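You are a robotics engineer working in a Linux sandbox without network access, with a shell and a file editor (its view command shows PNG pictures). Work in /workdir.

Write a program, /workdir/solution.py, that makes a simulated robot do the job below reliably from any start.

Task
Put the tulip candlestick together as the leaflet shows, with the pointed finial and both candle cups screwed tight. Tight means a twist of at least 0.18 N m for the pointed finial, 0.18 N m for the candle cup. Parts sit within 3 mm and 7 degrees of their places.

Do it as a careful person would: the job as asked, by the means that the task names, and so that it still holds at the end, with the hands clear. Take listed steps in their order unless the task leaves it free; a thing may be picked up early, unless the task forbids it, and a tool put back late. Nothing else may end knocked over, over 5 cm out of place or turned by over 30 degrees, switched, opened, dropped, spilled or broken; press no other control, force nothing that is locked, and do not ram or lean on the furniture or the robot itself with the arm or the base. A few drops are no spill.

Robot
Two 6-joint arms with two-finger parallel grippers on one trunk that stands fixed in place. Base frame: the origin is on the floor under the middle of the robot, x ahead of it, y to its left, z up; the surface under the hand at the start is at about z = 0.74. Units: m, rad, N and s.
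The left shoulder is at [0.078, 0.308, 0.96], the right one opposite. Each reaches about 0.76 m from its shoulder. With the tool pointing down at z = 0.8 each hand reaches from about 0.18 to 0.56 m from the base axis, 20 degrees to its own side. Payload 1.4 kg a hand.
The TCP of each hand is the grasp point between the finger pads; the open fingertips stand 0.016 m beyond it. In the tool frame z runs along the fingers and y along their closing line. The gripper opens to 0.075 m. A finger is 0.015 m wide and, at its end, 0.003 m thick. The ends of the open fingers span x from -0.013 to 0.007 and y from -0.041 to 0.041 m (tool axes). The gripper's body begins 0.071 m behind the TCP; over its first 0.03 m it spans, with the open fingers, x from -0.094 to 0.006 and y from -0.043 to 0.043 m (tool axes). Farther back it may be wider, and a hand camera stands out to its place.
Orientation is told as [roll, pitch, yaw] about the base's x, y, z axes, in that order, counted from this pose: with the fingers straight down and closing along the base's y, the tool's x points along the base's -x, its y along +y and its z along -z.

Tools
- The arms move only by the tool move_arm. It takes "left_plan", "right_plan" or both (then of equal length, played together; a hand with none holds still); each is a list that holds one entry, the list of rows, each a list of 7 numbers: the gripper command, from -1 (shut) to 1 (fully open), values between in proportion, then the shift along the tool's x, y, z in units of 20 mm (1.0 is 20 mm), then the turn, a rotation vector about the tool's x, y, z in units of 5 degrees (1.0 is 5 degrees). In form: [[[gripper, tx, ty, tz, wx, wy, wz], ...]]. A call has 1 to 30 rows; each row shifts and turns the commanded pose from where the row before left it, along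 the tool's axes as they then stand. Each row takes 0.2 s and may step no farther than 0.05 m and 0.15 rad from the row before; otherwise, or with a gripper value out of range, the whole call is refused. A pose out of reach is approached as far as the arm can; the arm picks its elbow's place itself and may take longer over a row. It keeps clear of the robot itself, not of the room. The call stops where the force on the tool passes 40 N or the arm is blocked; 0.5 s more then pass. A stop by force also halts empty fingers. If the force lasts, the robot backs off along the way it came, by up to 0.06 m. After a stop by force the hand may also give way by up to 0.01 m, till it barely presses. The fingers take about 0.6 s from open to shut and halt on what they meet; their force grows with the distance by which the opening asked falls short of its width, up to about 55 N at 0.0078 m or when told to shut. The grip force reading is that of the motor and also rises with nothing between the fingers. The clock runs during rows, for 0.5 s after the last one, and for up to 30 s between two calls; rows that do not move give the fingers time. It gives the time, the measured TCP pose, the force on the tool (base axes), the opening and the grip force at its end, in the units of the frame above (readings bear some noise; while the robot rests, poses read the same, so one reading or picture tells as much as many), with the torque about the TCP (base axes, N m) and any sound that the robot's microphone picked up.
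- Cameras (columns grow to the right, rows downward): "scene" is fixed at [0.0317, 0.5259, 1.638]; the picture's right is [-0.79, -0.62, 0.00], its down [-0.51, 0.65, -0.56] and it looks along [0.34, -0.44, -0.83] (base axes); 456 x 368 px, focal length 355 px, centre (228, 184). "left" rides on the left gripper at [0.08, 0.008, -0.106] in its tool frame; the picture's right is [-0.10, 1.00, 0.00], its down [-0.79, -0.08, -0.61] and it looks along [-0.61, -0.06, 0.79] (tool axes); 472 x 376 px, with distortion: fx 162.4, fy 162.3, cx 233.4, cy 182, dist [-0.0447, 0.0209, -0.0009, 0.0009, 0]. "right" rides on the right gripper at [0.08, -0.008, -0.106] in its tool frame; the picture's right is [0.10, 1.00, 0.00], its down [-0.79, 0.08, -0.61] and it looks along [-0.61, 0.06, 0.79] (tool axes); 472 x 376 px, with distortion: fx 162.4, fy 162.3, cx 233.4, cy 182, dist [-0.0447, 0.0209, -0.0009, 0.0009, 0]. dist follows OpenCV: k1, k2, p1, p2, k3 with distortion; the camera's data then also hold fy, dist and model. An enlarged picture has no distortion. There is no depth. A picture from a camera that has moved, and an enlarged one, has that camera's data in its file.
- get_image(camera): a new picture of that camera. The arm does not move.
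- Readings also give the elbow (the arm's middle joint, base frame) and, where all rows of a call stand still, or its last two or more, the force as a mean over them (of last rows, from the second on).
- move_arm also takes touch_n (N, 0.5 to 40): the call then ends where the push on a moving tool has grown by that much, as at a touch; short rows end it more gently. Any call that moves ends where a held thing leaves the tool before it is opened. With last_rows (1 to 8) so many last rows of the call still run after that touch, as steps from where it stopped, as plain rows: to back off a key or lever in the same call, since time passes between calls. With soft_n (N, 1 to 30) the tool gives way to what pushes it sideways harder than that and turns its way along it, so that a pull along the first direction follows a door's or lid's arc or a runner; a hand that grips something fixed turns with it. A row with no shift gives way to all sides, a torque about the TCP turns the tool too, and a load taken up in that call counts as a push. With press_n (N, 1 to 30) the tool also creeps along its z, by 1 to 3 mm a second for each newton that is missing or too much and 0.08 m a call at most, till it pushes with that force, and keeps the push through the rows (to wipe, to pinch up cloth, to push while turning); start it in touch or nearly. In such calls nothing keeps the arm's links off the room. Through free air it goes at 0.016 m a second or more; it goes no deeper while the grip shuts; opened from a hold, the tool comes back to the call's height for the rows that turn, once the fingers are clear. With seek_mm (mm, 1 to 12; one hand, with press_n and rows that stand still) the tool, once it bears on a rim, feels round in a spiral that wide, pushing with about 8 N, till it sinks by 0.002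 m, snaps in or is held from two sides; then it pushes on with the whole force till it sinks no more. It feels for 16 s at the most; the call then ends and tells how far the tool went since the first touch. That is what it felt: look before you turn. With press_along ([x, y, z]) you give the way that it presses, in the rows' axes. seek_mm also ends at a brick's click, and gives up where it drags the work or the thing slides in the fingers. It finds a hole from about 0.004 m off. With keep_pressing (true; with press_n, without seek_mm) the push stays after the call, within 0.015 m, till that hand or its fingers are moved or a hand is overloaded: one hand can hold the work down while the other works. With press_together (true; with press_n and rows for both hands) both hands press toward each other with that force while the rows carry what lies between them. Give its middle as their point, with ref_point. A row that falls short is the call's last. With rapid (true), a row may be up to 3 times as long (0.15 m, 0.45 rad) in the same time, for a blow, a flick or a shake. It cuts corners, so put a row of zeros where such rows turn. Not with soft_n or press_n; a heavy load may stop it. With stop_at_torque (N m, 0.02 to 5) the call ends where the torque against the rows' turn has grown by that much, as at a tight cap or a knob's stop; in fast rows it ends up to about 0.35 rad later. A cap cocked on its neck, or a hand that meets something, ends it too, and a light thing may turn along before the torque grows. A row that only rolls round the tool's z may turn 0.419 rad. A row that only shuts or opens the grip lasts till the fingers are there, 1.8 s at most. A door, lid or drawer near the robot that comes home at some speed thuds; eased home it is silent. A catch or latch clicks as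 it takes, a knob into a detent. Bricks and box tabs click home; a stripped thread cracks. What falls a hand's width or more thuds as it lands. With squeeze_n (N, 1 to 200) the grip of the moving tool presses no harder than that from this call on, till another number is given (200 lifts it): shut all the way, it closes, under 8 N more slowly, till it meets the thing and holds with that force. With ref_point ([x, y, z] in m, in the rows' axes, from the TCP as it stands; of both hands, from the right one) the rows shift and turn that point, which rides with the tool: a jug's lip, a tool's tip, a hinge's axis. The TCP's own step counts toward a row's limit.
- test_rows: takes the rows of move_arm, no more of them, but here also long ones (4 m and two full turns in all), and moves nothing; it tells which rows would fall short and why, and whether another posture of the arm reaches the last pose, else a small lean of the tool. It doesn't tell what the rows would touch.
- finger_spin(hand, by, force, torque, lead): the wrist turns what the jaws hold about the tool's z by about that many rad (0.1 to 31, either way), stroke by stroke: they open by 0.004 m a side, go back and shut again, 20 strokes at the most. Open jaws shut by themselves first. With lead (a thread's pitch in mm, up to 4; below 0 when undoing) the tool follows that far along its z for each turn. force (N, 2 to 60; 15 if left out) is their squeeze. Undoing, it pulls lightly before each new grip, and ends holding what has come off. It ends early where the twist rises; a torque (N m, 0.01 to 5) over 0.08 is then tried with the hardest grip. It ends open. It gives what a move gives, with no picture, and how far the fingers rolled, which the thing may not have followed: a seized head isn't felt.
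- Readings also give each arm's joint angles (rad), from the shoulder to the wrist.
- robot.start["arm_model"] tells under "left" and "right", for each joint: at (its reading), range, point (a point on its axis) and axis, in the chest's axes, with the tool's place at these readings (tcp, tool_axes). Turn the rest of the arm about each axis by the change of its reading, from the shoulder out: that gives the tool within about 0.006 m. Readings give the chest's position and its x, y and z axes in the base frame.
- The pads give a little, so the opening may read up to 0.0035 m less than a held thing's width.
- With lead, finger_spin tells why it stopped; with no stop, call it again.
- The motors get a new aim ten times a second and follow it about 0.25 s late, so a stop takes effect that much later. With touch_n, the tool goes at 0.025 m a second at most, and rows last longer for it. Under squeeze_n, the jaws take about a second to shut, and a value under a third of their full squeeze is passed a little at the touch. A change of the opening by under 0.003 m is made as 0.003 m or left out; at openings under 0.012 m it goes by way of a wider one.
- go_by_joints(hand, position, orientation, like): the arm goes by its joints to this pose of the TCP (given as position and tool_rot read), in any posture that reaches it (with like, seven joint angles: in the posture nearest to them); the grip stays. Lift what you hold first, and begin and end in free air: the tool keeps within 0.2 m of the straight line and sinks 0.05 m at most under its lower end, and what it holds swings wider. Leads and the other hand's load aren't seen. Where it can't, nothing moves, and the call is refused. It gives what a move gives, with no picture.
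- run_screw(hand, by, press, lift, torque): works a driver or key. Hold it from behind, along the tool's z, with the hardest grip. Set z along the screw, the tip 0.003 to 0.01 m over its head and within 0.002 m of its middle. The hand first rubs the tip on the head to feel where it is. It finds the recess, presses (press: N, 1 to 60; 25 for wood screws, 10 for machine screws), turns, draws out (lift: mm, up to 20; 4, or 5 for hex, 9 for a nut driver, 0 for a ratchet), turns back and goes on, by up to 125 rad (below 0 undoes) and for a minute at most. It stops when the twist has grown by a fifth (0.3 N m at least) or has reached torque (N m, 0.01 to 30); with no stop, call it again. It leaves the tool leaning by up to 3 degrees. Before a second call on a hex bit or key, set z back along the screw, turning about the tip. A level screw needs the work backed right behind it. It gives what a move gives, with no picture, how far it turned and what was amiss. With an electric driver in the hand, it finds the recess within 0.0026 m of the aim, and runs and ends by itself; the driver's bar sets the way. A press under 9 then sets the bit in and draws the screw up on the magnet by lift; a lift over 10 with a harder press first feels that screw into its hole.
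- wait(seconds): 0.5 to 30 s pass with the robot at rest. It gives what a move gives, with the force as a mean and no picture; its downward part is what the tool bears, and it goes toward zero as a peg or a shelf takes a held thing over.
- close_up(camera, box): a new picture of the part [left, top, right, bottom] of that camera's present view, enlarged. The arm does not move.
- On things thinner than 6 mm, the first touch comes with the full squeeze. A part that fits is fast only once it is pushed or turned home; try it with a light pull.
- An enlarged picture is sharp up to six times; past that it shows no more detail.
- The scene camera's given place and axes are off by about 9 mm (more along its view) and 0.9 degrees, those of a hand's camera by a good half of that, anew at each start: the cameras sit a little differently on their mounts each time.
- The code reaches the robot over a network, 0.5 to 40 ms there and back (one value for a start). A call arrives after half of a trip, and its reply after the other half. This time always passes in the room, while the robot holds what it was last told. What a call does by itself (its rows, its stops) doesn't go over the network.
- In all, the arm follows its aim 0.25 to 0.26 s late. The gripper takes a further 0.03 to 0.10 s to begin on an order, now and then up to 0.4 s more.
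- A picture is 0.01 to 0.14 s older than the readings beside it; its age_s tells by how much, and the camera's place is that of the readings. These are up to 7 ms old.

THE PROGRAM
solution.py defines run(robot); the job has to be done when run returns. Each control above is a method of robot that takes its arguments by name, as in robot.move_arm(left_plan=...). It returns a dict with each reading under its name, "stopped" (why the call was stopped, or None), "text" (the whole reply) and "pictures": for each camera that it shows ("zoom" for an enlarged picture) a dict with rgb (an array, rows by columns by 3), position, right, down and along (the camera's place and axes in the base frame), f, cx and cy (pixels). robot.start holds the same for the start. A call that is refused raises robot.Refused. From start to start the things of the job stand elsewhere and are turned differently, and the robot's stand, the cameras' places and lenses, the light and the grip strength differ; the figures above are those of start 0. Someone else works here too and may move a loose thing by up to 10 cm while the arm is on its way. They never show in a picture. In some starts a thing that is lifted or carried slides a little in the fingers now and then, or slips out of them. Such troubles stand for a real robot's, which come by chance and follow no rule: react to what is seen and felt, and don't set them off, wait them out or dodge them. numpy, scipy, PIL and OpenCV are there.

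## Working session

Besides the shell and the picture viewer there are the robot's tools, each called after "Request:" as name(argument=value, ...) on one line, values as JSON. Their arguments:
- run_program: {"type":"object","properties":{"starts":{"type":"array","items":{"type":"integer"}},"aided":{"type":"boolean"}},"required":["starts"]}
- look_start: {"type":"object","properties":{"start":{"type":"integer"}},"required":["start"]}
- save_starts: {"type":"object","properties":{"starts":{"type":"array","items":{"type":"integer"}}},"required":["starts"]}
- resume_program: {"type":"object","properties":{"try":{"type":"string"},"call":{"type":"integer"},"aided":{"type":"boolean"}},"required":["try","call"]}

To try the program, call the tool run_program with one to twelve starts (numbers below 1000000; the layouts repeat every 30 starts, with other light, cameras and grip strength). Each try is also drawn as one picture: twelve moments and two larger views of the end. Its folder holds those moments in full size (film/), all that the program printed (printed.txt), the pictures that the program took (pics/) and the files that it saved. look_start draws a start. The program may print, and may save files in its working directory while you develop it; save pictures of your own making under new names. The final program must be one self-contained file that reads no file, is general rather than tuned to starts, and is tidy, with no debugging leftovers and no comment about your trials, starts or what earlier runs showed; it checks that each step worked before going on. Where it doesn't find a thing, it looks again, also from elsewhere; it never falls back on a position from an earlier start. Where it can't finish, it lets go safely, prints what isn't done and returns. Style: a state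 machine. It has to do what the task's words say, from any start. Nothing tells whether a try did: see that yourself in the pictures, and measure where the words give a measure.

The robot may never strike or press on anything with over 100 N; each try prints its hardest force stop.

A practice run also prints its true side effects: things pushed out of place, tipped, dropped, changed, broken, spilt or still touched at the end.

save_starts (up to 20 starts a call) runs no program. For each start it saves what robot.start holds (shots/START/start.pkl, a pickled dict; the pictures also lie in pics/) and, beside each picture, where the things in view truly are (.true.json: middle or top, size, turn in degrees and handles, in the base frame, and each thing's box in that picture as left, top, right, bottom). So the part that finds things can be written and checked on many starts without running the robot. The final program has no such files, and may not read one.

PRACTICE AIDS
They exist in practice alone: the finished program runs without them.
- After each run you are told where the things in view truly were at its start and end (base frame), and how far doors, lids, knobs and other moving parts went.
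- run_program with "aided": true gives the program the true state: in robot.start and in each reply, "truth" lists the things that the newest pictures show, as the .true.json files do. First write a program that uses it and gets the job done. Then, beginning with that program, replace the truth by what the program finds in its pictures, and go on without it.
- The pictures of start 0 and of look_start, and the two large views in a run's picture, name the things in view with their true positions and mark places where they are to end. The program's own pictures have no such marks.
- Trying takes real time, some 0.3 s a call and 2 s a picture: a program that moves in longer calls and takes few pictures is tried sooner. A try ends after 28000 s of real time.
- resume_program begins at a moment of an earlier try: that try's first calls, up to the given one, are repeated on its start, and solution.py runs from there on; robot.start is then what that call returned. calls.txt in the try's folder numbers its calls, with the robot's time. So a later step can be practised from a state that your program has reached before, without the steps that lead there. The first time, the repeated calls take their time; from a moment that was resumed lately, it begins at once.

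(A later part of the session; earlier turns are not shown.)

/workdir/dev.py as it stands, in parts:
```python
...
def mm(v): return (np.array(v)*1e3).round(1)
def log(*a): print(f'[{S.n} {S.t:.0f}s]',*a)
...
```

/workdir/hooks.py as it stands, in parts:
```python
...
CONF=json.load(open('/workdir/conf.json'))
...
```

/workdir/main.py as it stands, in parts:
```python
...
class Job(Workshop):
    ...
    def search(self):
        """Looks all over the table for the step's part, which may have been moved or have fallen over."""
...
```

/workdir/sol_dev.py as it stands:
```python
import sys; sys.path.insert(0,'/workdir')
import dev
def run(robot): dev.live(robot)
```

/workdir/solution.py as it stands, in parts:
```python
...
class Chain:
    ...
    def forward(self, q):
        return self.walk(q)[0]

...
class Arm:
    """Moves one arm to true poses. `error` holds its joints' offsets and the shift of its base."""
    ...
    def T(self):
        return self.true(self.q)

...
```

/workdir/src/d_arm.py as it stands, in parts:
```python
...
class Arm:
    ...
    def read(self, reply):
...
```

```bash
cd /workdir; python3 - <<'P'
import glob,re
import numpy as np
rows=[]
for f in sorted(glob.glob('runs/0[34]*/log.txt')):
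    L=open(f).read().split('\n')
    for i,l in enumerate(L):
        if '== screw' in l:
            kind=l.split('== screw ')[1].split(' real')[0]
            blk=L[i:i+14]
            cr=[x for x in blk if 'creep' in x][:1]; se=[x for x in blk if 'settle' in x][:3]
            if cr and se:
                n0=int(re.match(r'\[(\d+)',cr[0])[1]); n1=int(re.match(r'\[(\d+)',se[0])[1])
                rows.append((f[5:-8],kind[:6],cr[0].count('|')+1,n1-n0-5,[re.search(r'\[[^\]]*\] ',x.split('settle')[1])[0] for x in se]))
print(len(rows))
import collections
print(collections.Counter((r[1],r[3]) for r in rows))
for r in rows:
    if r[3]>=3: print(r)
P
f=$(ls runs/039*/log.txt | head -1); grep -n -A22 '== screw finial' $f | cut -c1-200 | head -40
```

```text
127
Counter({('candle', 0): 32, ('candle', 4): 31, ('finial', 4): 18, ('finial', 0): 18, ('candle', 3): 8, ('candle', 1): 7, ('candle', 2): 5, ('finial', 2): 5, ('finial', 1): 2, ('finial', 3): 1})
('030_start35', 'finial', 5, 4, ['[-1.5  0.8 -3.8] ', '[ 0.5  0.4 -0.2] ', '[ 1.4 -0.8  0.9] '])
('030_start36', 'candle', 6, 4, ['[-0.3 -0.3 -0.8] ', '[-0.   0.6 -1.3] ', '[-0.1 -0.   0.1] '])
('030_start39', 'finial', 6, 4, ['[0.8 1.2 0.8] ', '[-0.8  1.3  0.8] ', '[ 1.8  0.9 -0.1] '])
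('030_start39', 'candle', 5, 4, ['[-1.   1.7 -3.9] ', '[-0.2  1.  -1. ] ', '[ 0.4  1.  -0.8] '])
('030_start39', 'candle', 6, 3, ['[-0.9  0.1 -0.9] ', '[-0.1  1.6  0.2] ', '[ 0.8 -0.4 -0.3] '])
('031_start40', 'candle', 6, 3, ['[0.1 0.4 0.5] ', '[-0.2 -0.2  0.4] ', '[-0.  -0.1  0.6] '])
('031_start41', 'candle', 6, 4, ['[-0.3  0.3 -2.1] ', '[ 0.2  0.4 -1.7] ', '[-0.   0.1 -0.7] '])
('031_start41', 'candle', 6, 4, ['[-0.8 -0.3 -2.4] ', '[-0.1  0.2 -0.7] ', '[ 0.4  0.6 -0.9] '])
('031_start42', 'candle', 5, 4, ['[-0.2 -0.8 -1.3] ', '[-0.5  1.2 -1.2] ', '[-0.5 -0.2 -0.6] '])
('031_start44', 'candle', 5, 3, ['[ 0.6  0.2 -1.8] ', '[ 0.2  0.3 -1.5] ', '[-0.6 -0.5 -0.2] '])
('031_start45', 'finial', 5, 4, ['[-0.9 -0.7 -2.5] ', '[0.5 0.7 0.5] ', '[ 0.4 -0.1  0.4] '])
('031_start67', 'finial', 6, 3, ['[-0.1 -0.5 -1.3] ', '[ 0.6 -0.1  0.7] ', '[-0.6  0.7 -0.6] '])
('031_start67', 'candle', 5, 4, ['[-0.9  0.5 -1.7] ', '[-0.7  0.2  0.1] ', '[-0.1  0.8  1.7] '])
('033_start46', 'finial', 6, 4, ['[-0.7 -0.6 -0.3] ', '[-0.7  1.6  0.4] ', '[0.2 1.3 1. ] '])
('033_start46', 'candle', 6, 4, ['[ 1.7 -0.5 -0.1] ', '[ 1.4  0.4 -1.2] ', '[ 1.6 -0.3 -0.5] '])
('033_start48', 'candle', 5, 4, ['[-1.6  0.3 -2.2] ', '[ 0.7  0.6 -0.2] ', '[-0.2 -0.4  0.6] '])
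('033_start48', 'candle', 6, 4, ['[ 0.1 -0.  -0.4] ', '[-0.   0.4  0.6] ', '[ 0.1 -0.3  0.1] '])
('033_start49', 'candle', 5, 4, ['[-1.1 -0.  -2.1] ', '[-0.1 -0.6 -0. ] ', '[ 0.1 -0.3 -1.1] '])
('033_start50', 'finial', 5, 4, ['[-0.8  0.3 -1.5] ', '[ 0.7 -0.5  1.2] ', '[0.3 0.6 1. ] '])
('033_start50', 'candle', 6, 4, ['[-0.8  0.4 -1.8] ', '[ 0.6 -1.6  0.3] ', '[ 1.1 -1.4  0.4] '])
('033_start51', 'finial', 6, 4, ['[ 0.6  0.2 -1.8] ', '[ 0.  -0.4 -0.7] ', '[-0.3 -0.2 -1. ] '])
('033_start51', 'candle', 6, 3, ['[-0.1  0.  -1.8] ', '[-1.4 -1.1 -0.9] ', '[ 0.4  0.5 -0.2] '])
('033_start51', 'candle', 5, 4, ['[-0.5  0.5 -1.3] ', '[-0.6  0.1  0.5] ', '[ 0.1 -1.4 -0.4] '])
('033_start52', 'finial', 5, 4, ['[-0.3  1.4 -3.7] ', '[ 0.6  0.6 -1.3] ', '[-0.1 -0.5 -1. ] '])
('033_start54', 'finial', 6, 4, ['[-1.   0.3 -3.9] ', '[-0.4  0.8 -0.9] ', '[-1.   0.1  0.3] '])
('033_start54', 'candle', 6, 4, ['[-0.7  0.7 -2.1] ', '[ 0.4 -1.4  0.4] ', '[ 0.5 -1.   0.9] '])
('033_start55', 'finial', 5, 4, ['[-0.3  1.2 -2. ] ', '[ 0.3 -0.4  0.6] ', '[ 0.  -0.7  0.2] '])
('033_start55', 'candle', 6, 4, ['[-0.9  1.1 -1.9] ', '[0.2 1.  0.7] ', '[-0.4 -1.3  0.5] '])
('033_start56', 'candle', 5, 3, ['[-0.4  1.2 -1.1] ', '[-0.3 -0.4 -0.6] ', '[-0.3 -0.5 -0.1] '])
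('033_start56', 'candle', 5, 4, ['[-0.7  0.2 -2.9] ', '[-1.1  0.1 -1.5] ', '[-0.8  1.2  0.8] '])
('033_start57', 'candle', 6, 4, ['[ 0.3  0.7 -2.1] ', '[0.4 0.7 0.8] ', '[-0.7 -0.3  0.6] '])
('033_start58', 'candle', 6, 4, ['[-0.8  0.8 -1.7] ', '[ 0.5 -1.1  1.5] ', '[ 0.3 -0.8  0.6] '])
('035_start61', 'candle', 5, 4, ['[ 0.2  0.3 -1.8] ', '[-0.4 -0.5 -0.7] ', '[ 0.2 -0.1 -0.6] '])
('035_start62', 'candle', 5, 4, ['[-1.3  1.6 -3. ] ', '[-0.2  0.4 -1.1] ', '[-0.6 -0.4 -0.7] '])
('035_start63', 'candle', 5, 4, ['[ 0.1  0.6 -2.1] ', '[0.6 0.5 0.6] ', '[ 0.7 -0.2 -0.6] '])
('035_start64', 'finial', 5, 4, ['[-1.1  1.5 -2.6] ', '[ 0.9 -0.5 -0.3] ', '[-0.7 -0.   0.4] '])
('035_start64', 'candle', 6, 4, ['[-0.5  0.9 -1.9] ', '[ 0.  -0.1 -0.6] ', '[ 0.7  1.1 -1. ] '])
('035_start65', 'finial', 6, 4, ['[-0.8  0.3 -3. ] ', '[ 0.2  0.7 -0.3] ', '[-0.2  0.4 -0.1] '])
('035_start65', 'candle', 5, 4, ['[-1.2  1.  -2. ] ', '[1.  0.7 0.9] ', '[-0.8 -0.3  0.4] '])
('035_start65', 'candle', 5, 4, ['[-0.5 -0.6 -2.6] ', '[ 0.9 -0.2 -1.7] ', '[-0.1  1.5 -0.9] '])
('035_start66', 'finial', 5, 4, ['[-0.5  1.3 -2. ] ', '[ 0.   0.7 -1.1] ', '[ 0.5  0.9 -1.2] '])
('035_start66', 'candle', 5, 4, ['[ 0.3 -0.2 -3. ] ', '[-1.   1.1 -0.5] ', '[ 0.2 -0.3 -0.6] '])
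('040_start70', 'candle', 5, 3, ['[-0.3  0.  -0.7] ', '[-0.6 -1.3 -0.6] ', '[-0.7 -1.7  0.3] '])
('040_start72', 'finial', 6, 4, ['[-1.5  0.5 -3.5] ', '[ 0.5  0.  -1.1] ', '[ 0.6 -0.1 -0.4] '])
('040_start73', 'finial', 6, 4, ['[-1.6 -0.5 -1.3] ', '[1.3 1.2 2.7] ', '[-0.3 -0.1 -0.1] '])
('040_start73', 'candle', 5, 4, ['[-1.  -0.8 -2.3] ', '[-0.7  0.  -0.2] ', '[-0.8 -1.2  0.3] '])
('040_start73', 'candle', 7, 4, ['[-0.7  0.1 -2.2] ', '[-0.4  0.7 -0.2] ', '[ 1.3  0.4 -0.8] '])
('040_start74', 'candle', 5, 3, ['[-1.1  0.7 -1. ] ', '[-1.6  1.  -0.4] ', '[ 0.  -0.2 -0.6] '])
('040_start76', 'finial', 5, 4, ['[-1.7  0.7 -3.8] ', '[ 0.7  0.4 -1.4] ', '[ 0.4 -0.8 -1. ] '])
('040_start76', 'candle', 7, 4, ['[-0.5  0.7 -2.4] ', '[0.9 0.8 0.2] ', '[0.9 1.3 0.1] '])
('040_start78', 'finial', 5, 4, ['[-0.6  0.6 -2.8] ', '[0.9 0.9 0.2] ', '[-0.1  0.2  0.5] '])
('040_start79', 'finial', 7, 4, ['[-0.6 -0.2 -1.9] ', '[ 0.8  0.5 -0. ] ', '[ 0.4 -1.3  0.9] '])
('040_start79', 'candle', 6, 4, ['[-0.6 -1.2 -0.9] ', '[-0.   0.2  0.6] ', '[ 1.  -0.2  0.8] '])
('040_start80', 'candle', 5, 3, ['[-0.1  0.8 -0.6] ', '[ 0.4  0.3 -0.2] ', '[-0.2  0.9 -0.8] '])
('040_start80', 'candle', 5, 4, ['[-0.7 -0.5 -2.8] ', '[-0.2  0.7 -0.1] ', '[ 0.9 -0.4 -0.1] '])
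('040_start81', 'finial', 7, 4, ['[-0.6  0.3 -3.2] ', '[-0.5  0.5 -1.6] ', '[-0.3 -0.8  0.2] '])
('040_start81', 'candle', 5, 4, ['[-1.  -0.3 -2. ] ', '[-1.2  1.1  0. ] ', '[-0.2  1.2  0.7] '])
('044_start1055', 'candle', 5, 4, ['[-0.4  0.6 -3. ] ', '[-0.8 -1.7 -0.3] ', '[-0.4 -0.3  0. ] '])ls: cannot access 'runs/039*/log.txt': No such file or directory
```

```bash
cd /workdir; cat >> hooks.py <<'P'
def lead(a): return mm((a.chain.forward(a.aim)-a.chain.forward(a.q))[:3,3])
oldsw=Arm.sweep
def sweep(a,p,**k):
    T0,l0=a.T,lead(a); r=oldsw(a,p,**k)
    if a.opening==0 and len(p)>3: log('   drift',mm((a.T-T0)[:3,3]),'lead',l0,lead(a),'lag',np.degrees(a.aim-a.q))
    return r
Arm.sweep=sweep
oldn2=Arm.nudge
def nudge2(a,T):
    oldn2(a,T)
    if CONF.get('nudges') and sys._getframe(2).f_code.co_name in('grip','screw'): log('     nudge',mm(a.T[:3,3]-T[:3,3]),'lead',lead(a),'lag',np.degrees(a.aim-a.q),'press',a.pressing)
Arm.nudge=nudge2
P
echo '{"patience":12,"real":9000,"until":4,"nudges":1}' > conf.json; cp sol_dev.py solution.py
```

```text
(no output)
```

Request:
run_program(starts=[1057,54,72,76], aided=true)

```text
start 1057: the program ran to its end; ended at 528 s after 558 calls; force stops 0; side effects: none; picture: runs/049_start1057/film.png
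truly, at the start (base frame, m): candlestick foot middle [0.539, 0.062, 0.8], turned -116.0 degrees; red glass ball middle [0.326, 0.445, 0.767], turned -86.0 degrees; brass collar middle [0.332, 0.366, 0.758], turned -86.0 degrees; candlestick arm middle [0.454, 0.277, 0.764], turned 4.0 degrees; drip dish middle [0.516, 0.459, 0.754], turned -86.0 degrees; short candle middle [0.418, -0.2, 0.778], turned -93.0 degrees; tulip shade middle [0.523, -0.206, 0.792], turned -93.0 degrees; drip dish middle [0.552, 0.378, 0.754], turned -86.0 degrees; short candle middle [0.412, -0.311, 0.778], turned -93.0 degrees; tulip shade middle [0.516, -0.318, 0.792], turned -93.0 degrees; pointed finial middle [0.417, 0.372, 0.768], turned -86.0 degrees; candle cup middle [0.328, -0.195, 0.766], turned -93.0 degrees; candle cup middle [0.322, -0.306, 0.766], turned -93.0 degrees; right candlestick tray middle [0.435, -0.257, 0.747], turned -93.0 degrees; left candlestick tray middle [0.447, 0.365, 0.747], turned -86.0 degrees; yellow t-shirt middle [0.451, -0.559, 0.773], its own corners (two of the hem, then the upper outer ends) [[0.387, -0.554, 0.741], [0.425, -0.564, 0.741], [0.476, -0.652, 0.741], [0.401, -0.48, 0.741]], the middle of its top edge [0.548, -0.575, 0.741], 22% lying open
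truly, at the end (base frame, m): candlestick foot middle [0.348, -0.011, 0.8], turned -105.0 degrees; red glass ball middle [0.348, -0.011, 0.789], turned -161.0 degrees; brass collar middle [0.348, -0.012, 0.822], turned -147.0 degrees; candlestick arm middle [0.348, -0.012, 0.852], turned -105.0 degrees; drip dish middle [0.516, 0.459, 0.754], turned -86.0 degrees; short candle middle [0.418, -0.2, 0.778], turned -93.0 degrees; tulip shade middle [0.523, -0.206, 0.792], turned -93.0 degrees; drip dish middle [0.552, 0.378, 0.754], turned -86.0 degrees; short candle middle [0.412, -0.311, 0.778], turned -93.0 degrees; tulip shade middle [0.516, -0.318, 0.792], turned -93.0 degrees; pointed finial middle [0.348, -0.011, 0.87], turned -159.0 degrees; candle cup middle [0.328, -0.195, 0.766], turned -93.0 degrees; candle cup middle [0.322, -0.306, 0.766], turned -93.0 degrees; right candlestick tray middle [0.435, -0.257, 0.747], turned -93.0 degrees; left candlestick tray middle [0.447, 0.365, 0.747], turned -86.0 degrees; yellow t-shirt middle [0.451, -0.559, 0.773], its own corners (two of the hem, then the upper outer ends) [[0.387, -0.554, 0.741], [0.425, -0.564, 0.741], [0.476, -0.652, 0.741], [0.401, -0.48, 0.741]], the middle of its top edge [0.548, -0.575, 0.741], 22% lying open
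Not done: drip dish, drip dish, candle cup, candle cup, candle, candle
[558 528s] END real 666

start 54: the program ran to its end; ended at 590 s after 616 calls; force stops 0; side effects: none; picture: runs/049_start54/film.png
truly, at the start (base frame, m): candlestick foot middle [0.53, 0.02, 0.8], turned -122.0 degrees; red glass ball middle [0.324, 0.421, 0.767], turned -92.0 degrees; brass collar middle [0.321, 0.342, 0.758], turned -92.0 degrees; candlestick arm middle [0.432, 0.24, 0.764], turned -2.0 degrees; drip dish middle [0.514, 0.413, 0.754], turned -92.0 degrees; short candle middle [0.408, -0.26, 0.778], turned -92.0 degrees; tulip shade middle [0.513, -0.264, 0.792], turned -92.0 degrees; drip dish middle [0.541, 0.328, 0.754], turned -92.0 degrees; short candle middle [0.404, -0.372, 0.778], turned -92.0 degrees; tulip shade middle [0.509, -0.375, 0.792], turned -92.0 degrees; pointed finial middle [0.406, 0.338, 0.768], turned -92.0 degrees; candle cup middle [0.318, -0.257, 0.766], turned -92.0 degrees; candle cup middle [0.314, -0.368, 0.766], turned -92.0 degrees; left candlestick tray middle [0.436, 0.328, 0.747], turned -92.0 degrees; right candlestick tray middle [0.426, -0.316, 0.747], turned -92.0 degrees
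truly, at the end (base frame, m): candlestick foot middle [0.363, 0.022, 0.8], turned -102.0 degrees; red glass ball middle [0.363, 0.021, 0.789], turned 82.0 degrees; brass collar middle [0.364, 0.022, 0.822], turned -149.0 degrees; candlestick arm middle [0.363, 0.022, 0.852], turned -102.0 degrees; drip dish middle [0.514, 0.413, 0.754], turned -92.0 degrees; short candle middle [0.408, -0.26, 0.778], turned -92.0 degrees; tulip shade middle [0.513, -0.264, 0.792], turned -92.0 degrees; drip dish middle [0.541, 0.328, 0.754], turned -92.0 degrees; short candle middle [0.404, -0.372, 0.778], turned -92.0 degrees; tulip shade middle [0.509, -0.375, 0.792], turned -92.0 degrees; pointed finial middle [0.363, 0.022, 0.87], turned -159.0 degrees; candle cup middle [0.318, -0.257, 0.766], turned -92.0 degrees; candle cup middle [0.314, -0.368, 0.766], turned -92.0 degrees; right candlestick tray middle [0.426, -0.316, 0.747], turned -92.0 degrees; left candlestick tray middle [0.436, 0.328, 0.747], turned -92.0 degrees; yellow t-shirt middle [0.451, -0.609, 0.773], its own corners (two of the hem, then the upper outer ends) [[0.387, -0.604, 0.741], [0.425, -0.614, 0.741], [0.476, -0.702, 0.741], [0.401, -0.53, 0.741]], the middle of its top edge [0.548, -0.625, 0.741], 22% lying open
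Setback: the left arm was stopped: stopped in row 5 (left hand): the h
Not done: drip dish, drip dish, candle cup, candle cup, candle, candle
[616 590s] END real 746

start 72: the program ran to its end; ended at 1003 s after 885 calls; force stops 0; side effects: none; picture: runs/049_start72/film.png
truly, at the start (base frame, m): candlestick foot middle [0.474, 0.073, 0.8], turned -75.0 degrees; red glass ball middle [0.276, 0.458, 0.767], turned -94.0 degrees; brass collar middle [0.269, 0.38, 0.758], turned -94.0 degrees; candlestick arm middle [0.377, 0.273, 0.764], turned -4.0 degrees; drip dish middle [0.465, 0.444, 0.754], turned -94.0 degrees; short candle middle [0.366, -0.225, 0.778], turned -86.0 degrees; tulip shade middle [0.471, -0.218, 0.792], turned -86.0 degrees; drip dish middle [0.488, 0.358, 0.754], turned -94.0 degrees; short candle middle [0.374, -0.337, 0.778], turned -86.0 degrees; tulip shade middle [0.478, -0.329, 0.792], turned -86.0 degrees; pointed finial middle [0.354, 0.373, 0.768], turned -94.0 degrees; candle cup middle [0.276, -0.232, 0.766], turned -86.0 degrees; candle cup middle [0.284, -0.343, 0.766], turned -86.0 degrees; right candlestick tray middle [0.39, -0.28, 0.747], turned -86.0 degrees; left candlestick tray middle [0.383, 0.361, 0.747], turned -94.0 degrees; yellow t-shirt middle [0.401, -0.559, 0.773], its own corners (two of the hem, then the upper outer ends) [[0.337, -0.554, 0.741], [0.375, -0.564, 0.741], [0.426, -0.652, 0.741], [0.351, -0.48, 0.741]], the middle of its top edge [0.498, -0.575, 0.741], 22% lying open
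truly, at the end (base frame, m): candlestick foot middle [0.335, 0.021, 0.8], turned -99.0 degrees; red glass ball middle [0.193, 0.103, 0.761], turned -20.0 degrees; brass collar middle [0.269, 0.379, 0.758], turned -94.0 degrees; candlestick arm middle [0.377, 0.273, 0.764], turned -4.0 degrees; drip dish middle [0.465, 0.444, 0.754], turned -94.0 degrees; short candle middle [0.366, -0.225, 0.778], turned -86.0 degrees; tulip shade middle [0.471, -0.218, 0.792], turned -86.0 degrees; drip dish middle [0.488, 0.358, 0.754], turned -94.0 degrees; short candle middle [0.374, -0.337, 0.778], turned -86.0 degrees; tulip shade middle [0.478, -0.329, 0.792], turned -86.0 degrees; pointed finial middle [0.354, 0.373, 0.768], turned -94.0 degrees; candle cup middle [0.276, -0.232, 0.766], turned -86.0 degrees; candle cup middle [0.284, -0.343, 0.766], turned -86.0 degrees; right candlestick tray middle [0.39, -0.28, 0.747], turned -86.0 degrees; left candlestick tray middle [0.383, 0.361, 0.747], turned -94.0 degrees; yellow t-shirt middle [0.401, -0.559, 0.773], its own corners (two of the hem, then the upper outer ends) [[0.337, -0.554, 0.741], [0.375, -0.564, 0.741], [0.426, -0.652, 0.741], [0.351, -0.48, 0.741]], the middle of its top edge [0.498, -0.575, 0.741], 22% lying open
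Setback: the left arm was stopped: stopped in row 6 (left hand): the h
Setback: the ball is not to be seen
Setback: the ball is not to be seen
Setback: the ball has to be taken anew
Setback: the left arm was stopped: the arm would meet the robot's body
Setback: the left arm was stopped: the arm would meet the robot's body
Setback: the left arm was stopped: the arm would meet the robot's body
Setback: the left arm was stopped: the arm would meet the robot's body
Setback: the left arm was stopped: the arm would meet the robot's body
Setback: the left arm was stopped: the arm would meet the robot's body
Setback: the left arm was stopped: the arm would meet the robot's body
Setback: the left arm was stopped: the arm would meet the robot's body
Not done: ball, collar, arm, finial, drip dish, drip dish, candle cup,
[885 1003s] END real 995

start 76: the program ran to its end; ended at 499 s after 547 calls; force stops 0; side effects: none; picture: runs/049_start76/film.png
truly, at the start (base frame, m): candlestick foot middle [0.566, -0.012, 0.8], turned -120.0 degrees; red glass ball middle [0.388, 0.42, 0.767], turned -99.0 degrees; brass collar middle [0.376, 0.342, 0.758], turned -99.0 degrees; candlestick arm middle [0.474, 0.227, 0.764], turned -9.0 degrees; drip dish middle [0.576, 0.39, 0.754], turned -99.0 degrees; short candle middle [0.473, -0.267, 0.778], turned -97.0 degrees; tulip shade middle [0.577, -0.279, 0.792], turned -97.0 degrees; drip dish middle [0.593, 0.303, 0.754], turned -99.0 degrees; short candle middle [0.46, -0.378, 0.778], turned -97.0 degrees; tulip shade middle [0.564, -0.39, 0.792], turned -97.0 degrees; pointed finial middle [0.46, 0.328, 0.768], turned -99.0 degrees; candle cup middle [0.384, -0.257, 0.766], turned -97.0 degrees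; candle cup middle [0.37, -0.367, 0.766], turned -97.0 degrees; left candlestick tray middle [0.488, 0.315, 0.747], turned -99.0 degrees; right candlestick tray middle [0.486, -0.325, 0.747], turned -97.0 degrees
truly, at the end (base frame, m): candlestick foot middle [0.354, 0.015, 0.8], turned -93.0 degrees; red glass ball middle [0.354, 0.014, 0.789], turned -167.0 degrees; brass collar middle [0.354, 0.015, 0.822], turned -153.0 degrees; candlestick arm middle [0.354, 0.014, 0.852], turned -94.0 degrees; drip dish middle [0.576, 0.39, 0.754], turned -99.0 degrees; short candle middle [0.473, -0.267, 0.778], turned -97.0 degrees; tulip shade middle [0.577, -0.279, 0.792], turned -97.0 degrees; drip dish middle [0.593, 0.303, 0.754], turned -99.0 degrees; short candle middle [0.46, -0.378, 0.778], turned -97.0 degrees; tulip shade middle [0.564, -0.39, 0.792], turned -97.0 degrees; pointed finial middle [0.354, 0.015, 0.87], turned -164.0 degrees; candle cup middle [0.384, -0.257, 0.766], turned -97.0 degrees; candle cup middle [0.37, -0.367, 0.766], turned -97.0 degrees; left candlestick tray middle [0.488, 0.315, 0.747], turned -99.0 degrees; right candlestick tray middle [0.486, -0.325, 0.747], turned -97.0 degrees; yellow t-shirt middle [0.501, -0.609, 0.773], its own corners (two of the hem, then the upper outer ends) [[0.437, -0.604, 0.741], [0.475, -0.614, 0.741], [0.526, -0.702, 0.741], [0.451, -0.53, 0.741]], the middle of its top edge [0.598, -0.625, 0.741], 22% lying open
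Not done: drip dish, drip dish, candle cup, candle cup, candle, candle
[547 499s] END real 654
```

```bash
cd /workdir; cp main.py solution.py; for s in 1057 54 76; do echo "--- $s"; grep -A60 '== screw finial' runs/049_start$s/log.txt | grep -E 'nudge|drift|settle' | cut -c1-150 | head -$([ $s = 1057 ] && echo 20 || echo 16); done
```

```text
--- 1057
[480 396s]    settle r [-0.6 -0.7 -2.8] 0.3
[482 402s]    drift [ 1.3 -2.  -0.8] lead [0.2 0.5 3.8] [-1.2  2.2  5.1] lag [-0.  -1.2  0.9 -0.7 -0.8  1. ]
[486 408s]    settle r [-0.7  0.   0.7] 0.5
[488 415s]    drift [ 1.2 -2.  -1. ] lead [-0.7  0.8  4.3] [-2.4  2.2  5.6] lag [-0.  -1.1  0.6 -0.2 -1.2  0.9]
[490 419s]    settle r [0.1 0.7 0.5] 0.4
[492 425s]    drift [-0.3 -1.  -1.3] lead [-1.3  1.   4.6] [-1.4  1.3  6.1] lag [-0.2 -1.1  0.4 -0.1 -1.   0.4]
[498 430s]    settle r [ 1.2 -0.3  1. ] 0.3
[500 436s]    drift [-2.   0.3 -1.6] lead [-1.7  1.1  3.5] [-0.1  0.2  5.5] lag [-0.2 -1.2  0.7 -0.5 -0.5  0.5]
[504 442s]    settle r [-1.   0.5  1.2] 0.4
[506 448s]    drift [ 1.2 -2.  -1.1] lead [-0.3  0.6 -0.2] [-1.6  2.1  1.2] lag [-0.  -0.7  1.  -1.1 -1.   0.3]
[508 452s]    settle r [ 0.8  0.8 -1.4] 0.5
[510 457s]    drift [-2.3  0.7 -1.3] lead [-2.1  1.3  3.7] [0.2 0.1 5.3] lag [-0.3 -1.   0.5 -0.3 -0.6  0.4]
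[516 462s]    settle r [ 0.   0.4 -1.4] 0.4
[518 467s]    drift [-1.5 -0.3 -0.9] lead [-1.6  0.8  3.2] [-0.2  0.7  4.4] lag [-0.1 -1.1  0.8 -0.6 -0.6  0.8]
[520 471s]    settle r [-0.   1.2 -1.1] 0.4
[522 476s]    drift [-0.6 -0.7 -1.3] lead [-1.3  0.8  3.2] [-0.9  1.1  4.8] lag [-0.1 -1.   0.6 -0.4 -0.7  0.3]
[526 483s]    settle r [-1.7 -0.2 -0.7] 0.3
[528 489s]    drift [ 1.  -2.3 -0.4] lead [-1.5 -2.   3.3] [-3.7 -0.2  4. ] lag [-0.1 -0.9  0.5  0.3 -1.  -0.1]
[534 494s]    settle r [ 0.2 -1.6  0.1] 0.3
[536 500s]    drift [-2.   0.1 -0.7] lead [-3.4 -1.6  2.9] [-2.4 -2.2  4. ] lag [-0.3 -1.3  1.1 -0.2 -0.7  0.1]
--- 54
[536 463s]    settle l [-0.4  0.6 -2.9] 0.2
[538 468s]    drift [ 1.2 -2.   0.1] lead [ 1.2 -0.8  8.5] [-0.2  0.9  7.9] lag [ 0.2 -1.1  0.   0.6  0.6 -0.6]
[541 473s]    settle l [-0.5  0.9 -0.3] 0.4
[543 479s]    drift [ 0.9 -1.4 -0.3] lead [1.7 0.6 7.1] [0.4 1.9 7. ] lag [ 0.  -1.   0.1  0.6  0.6 -0.7]
[545 482s]    settle l [-0.8  0.1  0.1] 0.5
[547 488s]    drift [ 2.1 -1.   1.2] lead [2.5 0.6 7.1] [-0.   1.5  5.4] lag [ 0.1 -0.6 -0.2  0.8  0.6 -0.2]
[553 492s]    settle l [ 0.3 -0.1  0.3] 0.3
[555 498s]    drift [3.7 1.  0.4] lead [ 3.3 -0.4  7.5] [-0.7 -1.5  6.9] lag [ 0.2 -1.   0.1  0.2  0.1 -0.5]
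[557 502s]    settle l [-0.   0.3  0.3] 0.4
[559 507s]    drift [3.2 0.8 0.6] lead [ 3.2 -0.6  7.9] [-0.4 -1.5  7. ] lag [ 0.1 -0.9 -0.2  0.5 -0.1 -0.6]
[561 511s]    settle l [-0.1  0.6 -0.4] 0.5
[563 517s]    drift [3.5 0.4 0.2] lead [ 3.4 -1.1  8. ] [-0.5 -1.5  7.5] lag [ 0.2 -1.1 -0.1  0.3 -0.  -0.7]
[569 521s]    settle l [-0.7  0.1 -0. ] 0.6
[571 527s]    drift [3.9 1.5 0.1] lead [ 3.6 -0.3  7.5] [-0.7 -2.   7.1] lag [ 0.1 -0.9 -0.2  0.5 -0.3 -0.9]
[573 530s]    settle l [-0.1  0.3 -0.6] 0.6
[575 536s]    drift [4.2 1.  0.8] lead [ 4.  -0.2  7.7] [-0.6 -1.4  6.7] lag [ 0.1 -0.9 -0.1  0.3 -0.3 -0.5]
--- 76
[469 369s]    settle l [-0.5  0.8 -1.7] 0.4
[471 375s]    drift [ 0.8 -1.1 -0.4] lead [-0.9  0.5 -2.8] [-1.5  1.6 -2.5] lag [ 0.2  0.   0.6 -0.2  0.4 -0.3]
[477 383s]    settle l [ 0.1 -0.2 -0.2] 0.2
[479 390s]    drift [ 0.6 -1.1 -0.1] lead [1.2 0.3 4.6] [0.3 1.3 5. ] lag [ 0.2 -1.   0.6 -0.1  0.8 -0.5]
[481 394s]    settle l [-0.5 -0.5  0.6] 0.6
[483 400s]    drift [ 1.6  0.2 -0.2] lead [1.2 0.5 4.3] [-0.8  0.2  4.7] lag [ 0.4 -0.8  0.2  0.2  0.7 -0.5]
[489 404s]    settle l [-0.8 -1.4 -0.3] 0.6
[491 410s]    drift [ 4.6  2.7 -0.2] lead [3.2 0.4 5.5] [-1.7 -2.5  6. ] lag [ 0.3 -1.2  0.5 -0.3 -0.2 -0.6]
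[494 415s]    settle l [-0.2  0.5  0.9] 0.3
[496 421s]    drift [ 3.1  0.7 -0.1] lead [ 3.8 -0.2  3.2] [ 0.2 -1.   3.5] lag [ 0.2 -0.8  0.6 -0.6  0.3 -0.6]
[498 424s]    settle l [ 0.7 -0.7 -1.1] 0.3
[500 430s]    drift [2.9 0.7 0.3] lead [ 3.7 -0.1  5.5] [ 0.3 -0.9  5.3] lag [ 0.1 -1.   0.4 -0.2  0.2 -0.8]
[506 434s]    settle l [ 1.2 -0.9 -0.7] 0.1
[508 440s]    drift [ 3.2  1.2 -0.1] lead [ 3.8 -0.6  5.6] [ 0.1 -1.9  5.7] lag [ 0.2 -1.1  0.5 -0.5  0.1 -1. ]
[510 444s]    settle l [ 0.8 -1.2  0.2] 0.3
[512 450s]    drift [3.4 1.8 0.1] lead [4.1 0.2 5.6] [ 0.1 -1.7  5.6] lag [ 0.2 -1.1  0.5 -0.5  0.3 -0.7]
```

```bash
cd /workdir; grep -vE 'exam|creep|sight|cal |misfit|settle' runs/049_start72/log.txt | sed -n '14,90p' | cut -c1-250
```

```text
[166 131s] foot [335.9  17.1 740. ] err[ 0.9 -3.9  0.3] yaw-1.5
[166 131s] == find_parts ball real 134
[180 139s] loose [('collar', 278, 382), ('dish', 498, 355), ('ball', 286, 460), ('dish', 477, 442), ('finial', 362, 373), ('arm', 382, 273)]
[195 143s] loose [('collar', 278, 382), ('dish', 498, 355), ('ball', 286, 460), ('dish', 477, 442), ('finial', 362, 373), ('arm', 382, 273), ('cup', 274, -241), ('cup', 283, -353), ('candle', 364, -234), ('shade', 477, -337), ('candle', 373, -345), (
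[195 143s] == move_foot ball real 154
[195 143s] == next_step ball real 154
[195 143s] == fetch ball real 154
[212 161s] took ball gap 51.2 miss [0.6 1.1 1.6] pitch 12 load [-0.6  0.   7.4] lean 12
[213 163s] == place ball real 170
[215 167s] watch right [-122.2 -260.7  117.3] q [ 31. -30. 142.  22.  65. -21.]
[216 170s] TEXT stopped in row 6 (left hand): the held thing left the tool; the commanded pose is now the measured one
[216 170s] SETBACK the left arm was stopped: stopped in row 6 (left hand): the held thing left the tool; the commanded pose is now the measured one [('ball', [247, 483, 770], 78)]
Setback: the left arm was stopped: stopped in row 6 (left hand): the held thing left the tool; the commanded pose is now the measured one
[216 170s] == recover ball real 178
[224 183s] == review ball real 186
[226 187s] watch right [-122.3 -260.9  117.9] q [ 31. -30. 139.  25.  66. -20.]
[228 191s] watch left [-141.2  251.1  118.3] q [ 22. -39. 143.  35.  63. -28.]
[232 191s]   review 3 sup 0.58 n 1347 [336.4  16.5 740.4] yaw 79.5
[238 191s]   meas [-4.4 -2.6 96.5] lean1.2 sup 0.13/0.51 dp [ 2.3  0.2 -0.5] w [-0.1 -2.1  0.6] true[-88. 462. -19.] tilt78 foot[335.  21.]y-99.0
[238 191s] == next_step ball real 196
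[238 191s] == search ball real 196
[244 200s] loose [('collar', 278, 382), ('dish', 498, 355), ('dish', 477, 442), ('finial', 362, 373), ('arm', 382, 273), ('cup', 274, -241), ('cup', 283, -353), ('candle', 364, -234), ('shade', 477, -337), ('candle', 373, -345), ('shade', 469, -226)]
[252 206s] loose [('collar', 278, 382), ('dish', 498, 355), ('dish', 477, 442), ('finial', 362, 373), ('arm', 382, 273), ('cup', 274, -241), ('cup', 283, -353), ('candle', 364, -234), ('shade', 477, -337), ('candle', 373, -345), ('shade', 469, -226)]
[257 215s] loose [('collar', 278, 382), ('dish', 498, 355), ('dish', 477, 442), ('finial', 362, 373), ('arm', 382, 273), ('cup', 274, -241), ('cup', 283, -353), ('candle', 364, -234), ('shade', 477, -337), ('candle', 373, -345), ('shade', 469, -226)]
[268 222s] loose [('collar', 278, 382), ('dish', 498, 355), ('dish', 477, 442), ('finial', 362, 373), ('arm', 382, 273), ('cup', 274, -241), ('cup', 283, -353), ('candle', 364, -234), ('shade', 477, -337), ('candle', 373, -345), ('shade', 469, -226)]
[273 233s] loose [('collar', 278, 382), ('dish', 498, 355), ('dish', 477, 442), ('finial', 362, 373), ('arm', 382, 273), ('cup', 274, -241), ('cup', 283, -353), ('candle', 364, -234), ('shade', 477, -337), ('candle', 373, -345), ('shade', 469, -226)]
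[282 239s] loose [('collar', 278, 382), ('dish', 498, 355), ('dish', 477, 442), ('finial', 362, 373), ('arm', 382, 273), ('cup', 274, -241), ('cup', 283, -353), ('candle', 364, -234), ('shade', 477, -337), ('candle', 373, -345), ('shade', 469, -226)]
[287 250s] loose [('collar', 278, 382), ('dish', 498, 355), ('dish', 477, 442), ('finial', 362, 373), ('arm', 382, 273), ('cup', 274, -241), ('cup', 283, -353), ('candle', 364, -234), ('shade', 477, -337), ('candle', 373, -345), ('shade', 469, -226)]
[296 257s] loose [('collar', 278, 382), ('dish', 498, 355), ('dish', 477, 442), ('finial', 362, 373), ('arm', 382, 273), ('cup', 274, -241), ('cup', 283, -353), ('candle', 364, -234), ('shade', 477, -337), ('candle', 373, -345), ('shade', 469, -226)]
[301 269s] loose [('collar', 278, 382), ('dish', 498, 355), ('dish', 477, 442), ('finial', 362, 373), ('arm', 382, 273), ('cup', 274, -241), ('cup', 283, -353), ('candle', 364, -234), ('shade', 477, -337), ('candle', 373, -345), ('shade', 469, -226)]
[307 278s] loose [('collar', 278, 382), ('dish', 498, 355), ('dish', 477, 442), ('finial', 362, 373), ('arm', 382, 273), ('cup', 274, -241), ('cup', 283, -353), ('candle', 364, -234), ('shade', 477, -337), ('candle', 373, -345), ('shade', 469, -226)]
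[313 285s] loose [('collar', 278, 382), ('dish', 498, 355), ('dish', 477, 442), ('finial', 362, 373), ('arm', 382, 273), ('cup', 274, -241), ('cup', 283, -353), ('candle', 364, -234), ('shade', 477, -337), ('candle', 373, -345), ('shade', 469, -226)]
[320 291s] loose [('collar', 278, 382), ('dish', 498, 355), ('dish', 477, 442), ('finial', 362, 373), ('arm', 382, 273), ('cup', 274, -241), ('cup', 283, -353), ('candle', 364, -234), ('shade', 477, -337), ('candle', 373, -345), ('shade', 469, -226)]
[329 301s] loose [('collar', 278, 382), ('dish', 498, 355), ('dish', 477, 442), ('finial', 362, 373), ('arm', 382, 273), ('cup', 274, -241), ('cup', 283, -353), ('candle', 364, -234), ('shade', 477, -337), ('candle', 373, -345), ('shade', 469, -226)]
[334 318s] loose [('collar', 278, 382), ('dish', 498, 355), ('dish', 477, 442), ('finial', 362, 373), ('arm', 382, 273), ('cup', 274, -241), ('cup', 283, -353), ('candle', 364, -234), ('shade', 477, -337), ('candle', 373, -345), ('shade', 469, -226)]
[344 325s] loose [('collar', 278, 382), ('dish', 498, 355), ('dish', 477, 442), ('finial', 362, 373), ('arm', 382, 273), ('cup', 274, -241), ('cup', 283, -353), ('candle', 364, -234), ('shade', 477, -337), ('candle', 373, -345), ('shade', 469, -226)]
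[349 339s] loose [('collar', 278, 382), ('dish', 498, 355), ('dish', 477, 442), ('finial', 362, 373), ('arm', 382, 273), ('cup', 274, -241), ('cup', 283, -353), ('candle', 364, -234), ('shade', 477, -337), ('candle', 373, -345), ('shade', 469, -226)]
[358 345s] loose [('collar', 278, 382), ('dish', 498, 355), ('dish', 477, 442), ('finial', 362, 373), ('arm', 382, 273), ('cup', 274, -241), ('cup', 283, -353), ('candle', 364, -234), ('shade', 477, -337), ('candle', 373, -345), ('shade', 469, -226)]
[364 362s] loose [('collar', 278, 382), ('dish', 498, 355), ('dish', 477, 442), ('finial', 362, 373), ('arm', 382, 273), ('cup', 274, -241), ('cup', 283, -353), ('candle', 364, -234), ('shade', 477, -337), ('candle', 373, -345), ('shade', 469, -226)]
[373 370s] loose [('collar', 278, 382), ('dish', 498, 355), ('dish', 477, 442), ('finial', 362, 373), ('arm', 382, 273), ('cup', 274, -241), ('cup', 283, -353), ('candle', 364, -234), ('shade', 477, -337), ('candle', 373, -345), ('shade', 469, -226)]
[378 387s] loose [('collar', 278, 382), ('dish', 498, 355), ('dish', 477, 442), ('finial', 362, 373), ('arm', 382, 273), ('cup', 274, -241), ('cup', 283, -353), ('candle', 364, -234), ('shade', 477, -337), ('candle', 373, -345), ('shade', 469, -226)]
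[384 396s] loose [('collar', 278, 382), ('dish', 498, 355), ('dish', 477, 442), ('finial', 362, 373), ('arm', 382, 273), ('cup', 274, -241), ('cup', 283, -353), ('candle', 364, -234), ('shade', 477, -337), ('candle', 373, -345), ('shade', 469, -226)]
[389 403s] loose [('collar', 278, 382), ('dish', 498, 355), ('dish', 477, 442), ('finial', 362, 373), ('arm', 382, 273), ('cup', 274, -241), ('cup', 283, -353), ('candle', 364, -234), ('shade', 477, -337), ('candle', 373, -345), ('shade', 469, -226)]
[389 403s] SETBACK the ball is not to be seen [('ball', [247, 483, 770], 78)]
Setback: the ball is not to be seen
[389 403s] == recover ball real 422
[396 412s] == review ball real 427
[398 416s] watch right [ -51.9 -285.5  118.4] q [ 19. -15. 127.  36.  49. -46.]
[400 420s] watch left [-141.4  251.5  118.6] q [ 21. -38. 143.  35.  63. -28.]
[404 420s]   review 3 sup 0.53 n 1348 [336.7  16.9 740.9] yaw 79.5
[410 420s]   meas [-8.7  0.5 98.2] lean1.3 sup 0.13/0.48 dp [-1.2  3.3  0.5] w [ 1.8 -1.9  0.7] true[-88. 462. -19.] tilt78 foot[335.  21.]y-99.0
[410 420s] == next_step ball real 437
[410 420s] == search ball real 437
[415 429s] loose [('collar', 278, 382), ('dish', 498, 355), ('dish', 477, 442), ('finial', 362, 373), ('arm', 382, 273), ('cup', 274, -241), ('cup', 283, -353), ('candle', 364, -234), ('shade', 477, -337), ('candle', 373, -345), ('shade', 469, -226)]
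[425 434s] loose [('collar', 278, 382), ('dish', 498, 355), ('dish', 477, 442), ('finial', 362, 373), ('arm', 382, 273), ('cup', 274, -241), ('cup', 283, -353), ('candle', 364, -234), ('shade', 477, -337), ('candle', 373, -345), ('shade', 469, -226)]
[430 445s] loose [('collar', 278, 382), ('dish', 498, 355), ('dish', 477, 442), ('finial', 362, 373), ('arm', 382, 273), ('cup', 274, -241), ('cup', 283, -353), ('candle', 364, -234), ('shade', 477, -337), ('candle', 373, -345), ('shade', 469, -226)]
[440 452s] loose [('collar', 278, 382), ('dish', 498, 355), ('dish', 477, 442), ('finial', 362, 373), ('arm', 382, 273), ('cup', 274, -241), ('cup', 283, -353), ('candle', 364, -234), ('shade', 477, -337), ('candle', 373, -345), ('shade', 469, -226)]
[446 464s] loose [('collar', 278, 382), ('dish', 498, 355), ('dish', 477, 442), ('finial', 362, 373), ('arm', 382, 273), ('cup', 274, -241), ('cup', 283, -353), ('candle', 364, -234), ('shade', 477, -337), ('candle', 373, -345), ('shade', 469, -226)]
[455 470s] loose [('collar', 278, 382), ('dish', 498, 355), ('dish', 477, 442), ('finial', 362, 373), ('arm', 382, 273), ('cup', 274, -241), ('cup', 283, -353), ('candle', 364, -234), ('shade', 477, -337), ('candle', 373, -345), ('shade', 469, -226)]
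[460 480s] loose [('collar', 278, 382), ('dish', 498, 355), ('dish', 477, 442), ('finial', 362, 373), ('arm', 382, 273), ('cup', 274, -241), ('cup', 283, -353), ('candle', 364, -234), ('shade', 477, -337), ('candle', 373, -345), ('shade', 469, -226)]
[469 488s] loose [('collar', 278, 382), ('dish', 498, 355), ('dish', 477, 442), ('finial', 362, 373), ('arm', 382, 273), ('cup', 274, -241), ('cup', 283, -353), ('candle', 364, -234), ('shade', 477, -337), ('candle', 373, -345), ('shade', 469, -226)]
[474 501s] loose [('collar', 278, 382), ('dish', 498, 355), ('dish', 477, 442), ('finial', 362, 373), ('arm', 382, 273), ('cup', 274, -241), ('cup', 283, -353), ('candle', 364, -234), ('shade', 477, -337), ('candle', 373, -345), ('shade', 469, -226)]
[479 510s] loose [('collar', 278, 382), ('dish', 498, 355), ('dish', 477, 442), ('finial', 362, 373), ('arm', 382, 273), ('cup', 274, -241), ('cup', 283, -353), ('candle', 364, -234), ('shade', 477, -337), ('candle', 373, -345), ('shade', 469, -226)]
[484 517s] loose [('collar', 278, 382), ('dish', 498, 355), ('dish', 477, 442), ('finial', 362, 373), ('arm', 382, 273), ('cup', 274, -241), ('cup', 283, -353), ('candle', 364, -234), ('shade', 477, -337), ('candle', 373, -345), ('shade', 469, -226)]
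[489 523s] loose [('collar', 278, 382), ('dish', 498, 355), ('dish', 477, 442), ('finial', 362, 373), ('arm', 382, 273), ('cup', 274, -241), ('cup', 283, -353), ('candle', 364, -234), ('shade', 477, -337), ('candle', 373, -345), ('shade', 469, -226)]
[499 528s] loose [('collar', 278, 382), ('dish', 498, 355), ('dish', 477, 442), ('finial', 362, 373), ('arm', 382, 273), ('cup', 274, -241), ('cup', 283, -353), ('candle', 364, -234), ('shade', 477, -337), ('candle', 373, -345), ('shade', 469, -226)]
[504 544s] loose [('collar', 278, 382), ('dish', 498, 355), ('dish', 477, 442), ('finial', 362, 373), ('arm', 382, 273), ('cup', 274, -241), ('cup', 283, -353), ('candle', 364, -234), ('shade', 477, -337), ('candle', 373, -345), ('shade', 469, -226)]
[514 552s] loose [('collar', 278, 382), ('dish', 498, 355), ('dish', 477, 442), ('finial', 362, 373), ('arm', 382, 273), ('cup', 274, -241), ('cup', 283, -353), ('candle', 364, -234), ('shade', 477, -337), ('candle', 373, -345), ('shade', 469, -226)]
[519 568s] loose [('collar', 278, 382), ('dish', 498, 355), ('dish', 477, 442), ('finial', 362, 373), ('arm', 382, 273), ('cup', 274, -241), ('cup', 283, -353), ('candle', 364, -234), ('shade', 477, -337), ('candle', 373, -345), ('shade', 469, -226)]
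[528 573s] loose [('collar', 278, 382), ('dish', 498, 355), ('dish', 477, 442), ('finial', 362, 373), ('arm', 382, 273), ('cup', 274, -241), ('cup', 283, -353), ('candle', 364, -234), ('shade', 477, -337), ('candle', 373, -345), ('shade', 469, -226)]
[533 590s] loose [('collar', 278, 382), ('dish', 498, 355), ('dish', 477, 442), ('finial', 362, 373), ('arm', 382, 273), ('cup', 274, -241), ('cup', 283, -353), ('candle', 364, -234), ('shade', 477, -337), ('candle', 373, -345), ('shade', 469, -226)]
[542 598s] loose [('collar', 278, 382), ('dish', 498, 355), ('dish', 477, 442), ('finial', 362, 373), ('arm', 382, 273), ('cup', 274, -241), ('cup', 283, -353), ('candle', 364, -234), ('shade', 477, -337), ('candle', 373, -345), ('shade', 469, -226)]
[547 616s] loose [('collar', 278, 382), ('dish', 498, 355), ('dish', 477, 442), ('finial', 362, 373), ('arm', 382, 273), ('cup', 274, -241), ('cup', 283, -353), ('candle', 364, -234), ('shade', 477, -337), ('candle', 373, -345), ('shade', 469, -226)]
[552 625s] loose [('collar', 278, 382), ('dish', 498, 355), ('dish', 477, 442), ('finial', 362, 373), ('arm', 382, 273), ('cup', 274, -241), ('cup', 283, -353), ('candle', 364, -234), ('shade', 477, -337), ('candle', 373, -345), ('shade', 469, -226)]
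[558 633s] loose [('collar', 278, 382), ('dish', 498, 355), ('dish', 477, 442), ('finial', 362, 373), ('arm', 382, 273), ('cup', 274, -241), ('cup', 283, -353), ('candle', 364, -234), ('shade', 477, -337), ('candle', 373, -345), ('shade', 469, -226)]
[558 633s] SETBACK the ball is not to be seen [('ball', [247, 483, 770], 78)]
Setback: the ball is not to be seen
```

```bash
cd /workdir; grep -vE 'creep|sight|cal |misfit|settle|loose|^Setback|exam' runs/049_start72/log.txt | awk -F'[][ ]' '$2>=558' | head -48 | cut -c1-190; echo; grep 'exam ball' runs/049_start72/log.txt | awk -F'[][ ]' '$2>=238 && $2<640' | grep -E 'err\[ *-?[0-9]?[0-9]\.[0-9]? +-?[0-9]?[0-9]\.[0-9]? ' | cut -c1-130 | head -30
```

```text
[558 633s] SETBACK the ball is not to be seen [('ball', [247, 483, 770], 78)]
[558 633s] == recover ball real 663
[565 641s] == review ball real 669
[567 646s] watch right [ -51.3 -285.7  118. ] q [ 18. -15. 127.  36.  49. -46.]
[569 650s] watch left [-72.2 281.3 116.8] q [  8. -19. 131.  46.  46. -57.]
[573 650s]   review 3 sup 0.55 n 1344 [335.5  16.4 740.8] yaw 79.5
[579 650s]   meas [ 1.7 -4.2 82.7] lean5.4 sup 0.13/0.48 dp [ 0.6 -2.7 -0.3] w [-0.4 -1.1  2. ] true[-88. 462. -19.] tilt78 foot[335.  21.]y-99.0
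[579 650s] == next_step ball real 681
[579 650s] == search ball real 681
[587 660s] == fetch ball real 694
[587 660s]   price left ball  1.2 pitch 15
[587 660s]   price right ball  inf False
[587 660s]   price left ball  1.2 pitch 15
[591 670s]   price left ball  2.5 pitch 15
[604 685s] took ball gap 51.5 miss [-0.4 -0.6  1.5] pitch 15 load [ 0.5 -0.   7.5] lean 62
[605 686s] == place ball real 722
[605 686s] SETBACK the ball has to be taken anew [('ball', [242, 477, 803], 77)]
[605 686s] == put_down ball real 722
[608 693s] TEXT left hand out of reach, approached as far as the arm can: row 30 (row 30: the arm would meet the robot's body; short by 0.004 m and 0.0 rad)
[620 707s] == recover ball real 745
[625 714s] == review ball real 750
[627 718s] watch right [-120.9 -261.9  118.3] q [ 30. -30. 139.  25.  65. -21.]
[629 722s] watch left [-71.2 281.  117.5] q [  8. -20. 131.  46.  46. -57.]
[633 722s]   review 3 sup 0.59 n 1339 [335.7  16.3 740.8] yaw 79.5
[633 722s] == next_step ball real 758
[633 722s] == fetch ball real 758
[634 726s] TEXT left hand out of reach, approached as far as the arm can: row 10 (row 10: the arm would meet the robot's body; short by 0.025 m and 0.122 rad)
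[635 726s] TEXT left hand out of reach, approached as far as the arm can: row 1 (row 1: the arm would meet the robot's body; short by 0.015 m and 0.07 rad)
[636 727s] TEXT left hand out of reach, approached as far as the arm can: row 1 (row 1: the arm would meet the robot's body; short by 0.015 m and 0.07 rad)
[637 728s] TEXT left hand out of reach, approached as far as the arm can: row 1 (row 1: the arm would meet the robot's body; short by 0.016 m and 0.07 rad)
[638 729s] TEXT left hand out of reach, approached as far as the arm can: row 1 (row 1: the arm would meet the robot's body; short by 0.015 m and 0.07 rad)
[638 729s] SETBACK the left arm was stopped: the arm would meet the robot's body [('ball', [193, 103, 761], 0)]
[638 729s] == recover ball real 762
[646 740s] == find_foot ball real 770
[651 743s] == measure_foot ball real 773
[693 778s] foot [336.   16.7 740. ] err[ 1.  -4.3  0.3] yaw-1.4
[693 778s] == review ball real 808
[695 784s] watch left [-141.2  250.7  118.6] q [ 22. -39. 143.  35.  63. -28.]
[698 789s] watch right [-123.3 -259.7  118.3] q [ 31. -30. 139.  25.  66. -20.]
[702 789s]   review 3 sup 0.57 n 1346 [338.   17.1 740.6] yaw 79.6
[702 789s] == next_step ball real 817
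[702 789s] == fetch ball real 817
[703 792s] TEXT left hand out of reach, approached as far as the arm can: row 9 (row 9: the arm would meet the robot's body; short by 0.008 m and 0.035 rad)
[704 793s] TEXT left hand out of reach, approached as far as the arm can: row 1 (row 1: the arm would meet the robot's body; short by 0.018 m and 0.087 rad)
[705 794s] TEXT left hand out of reach, approached as far as the arm can: row 1 (row 1: the arm would meet the robot's body; short by 0.018 m and 0.087 rad)
[706 794s] TEXT left hand out of reach, approached as far as the arm can: row 1 (row 1: the arm would meet the robot's body; short by 0.018 m and 0.087 rad)
[707 795s] TEXT left hand out of reach, approached as far as the arm can: row 1 (row 1: the arm would meet the robot's body; short by 0.018 m and 0.087 rad)
[707 795s] SETBACK the left arm was stopped: the arm would meet the robot's body [('ball', [193, 103, 761], 0)]

[244 200s]   exam ball [300.9 477.3 761.9] tilt 55 sup 0.21 score 0.11 n 263 err[55.8 11.5  3.9] tilt78
[319 291s]   exam ball [281.8 490.6 782.7] tilt 114 sup 0.27 score 0.32 n 227 err[17.2 -0.   4.3] tilt78
[320 291s]   exam ball [302.9 502.1 761.6] tilt 55 sup 0.42 score 0.28 n 364 err[57.9 36.2  3.6] tilt78
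[585 660s]   exam ball [242.5 498.5 775. ] tilt 102 sup 0.71 score 0.76 n 311 err[11.3  2.5  0.4] tilt78
[586 660s]   exam ball [273.8 473.1 764.5] tilt 75 sup 0.65 score 0.70 n 192 err[11.1  3.   0.1] tilt78
[587 660s]   exam ball [238.9 418.9 761.4] tilt 64 sup 0.21 score 0.04 n 249 err[ -2.4 -46.2   0.8] tilt78
[591 670s]   exam ball [269.7 471.  766.3] tilt 77 sup 0.54 score 0.59 n 471 err[6.9 1.  1.2] tilt78
[598 677s]   exam ball [269.6 470.2 766.7] tilt 77 sup 0.56 score 0.61 n 436 err[6.8 0.2 1.4] tilt78
[603 681s]   exam ball [269.2 470.2 766.7] tilt 77 sup 0.61 score 0.66 n 432 err[6.5 0.3 1.4] tilt78
```

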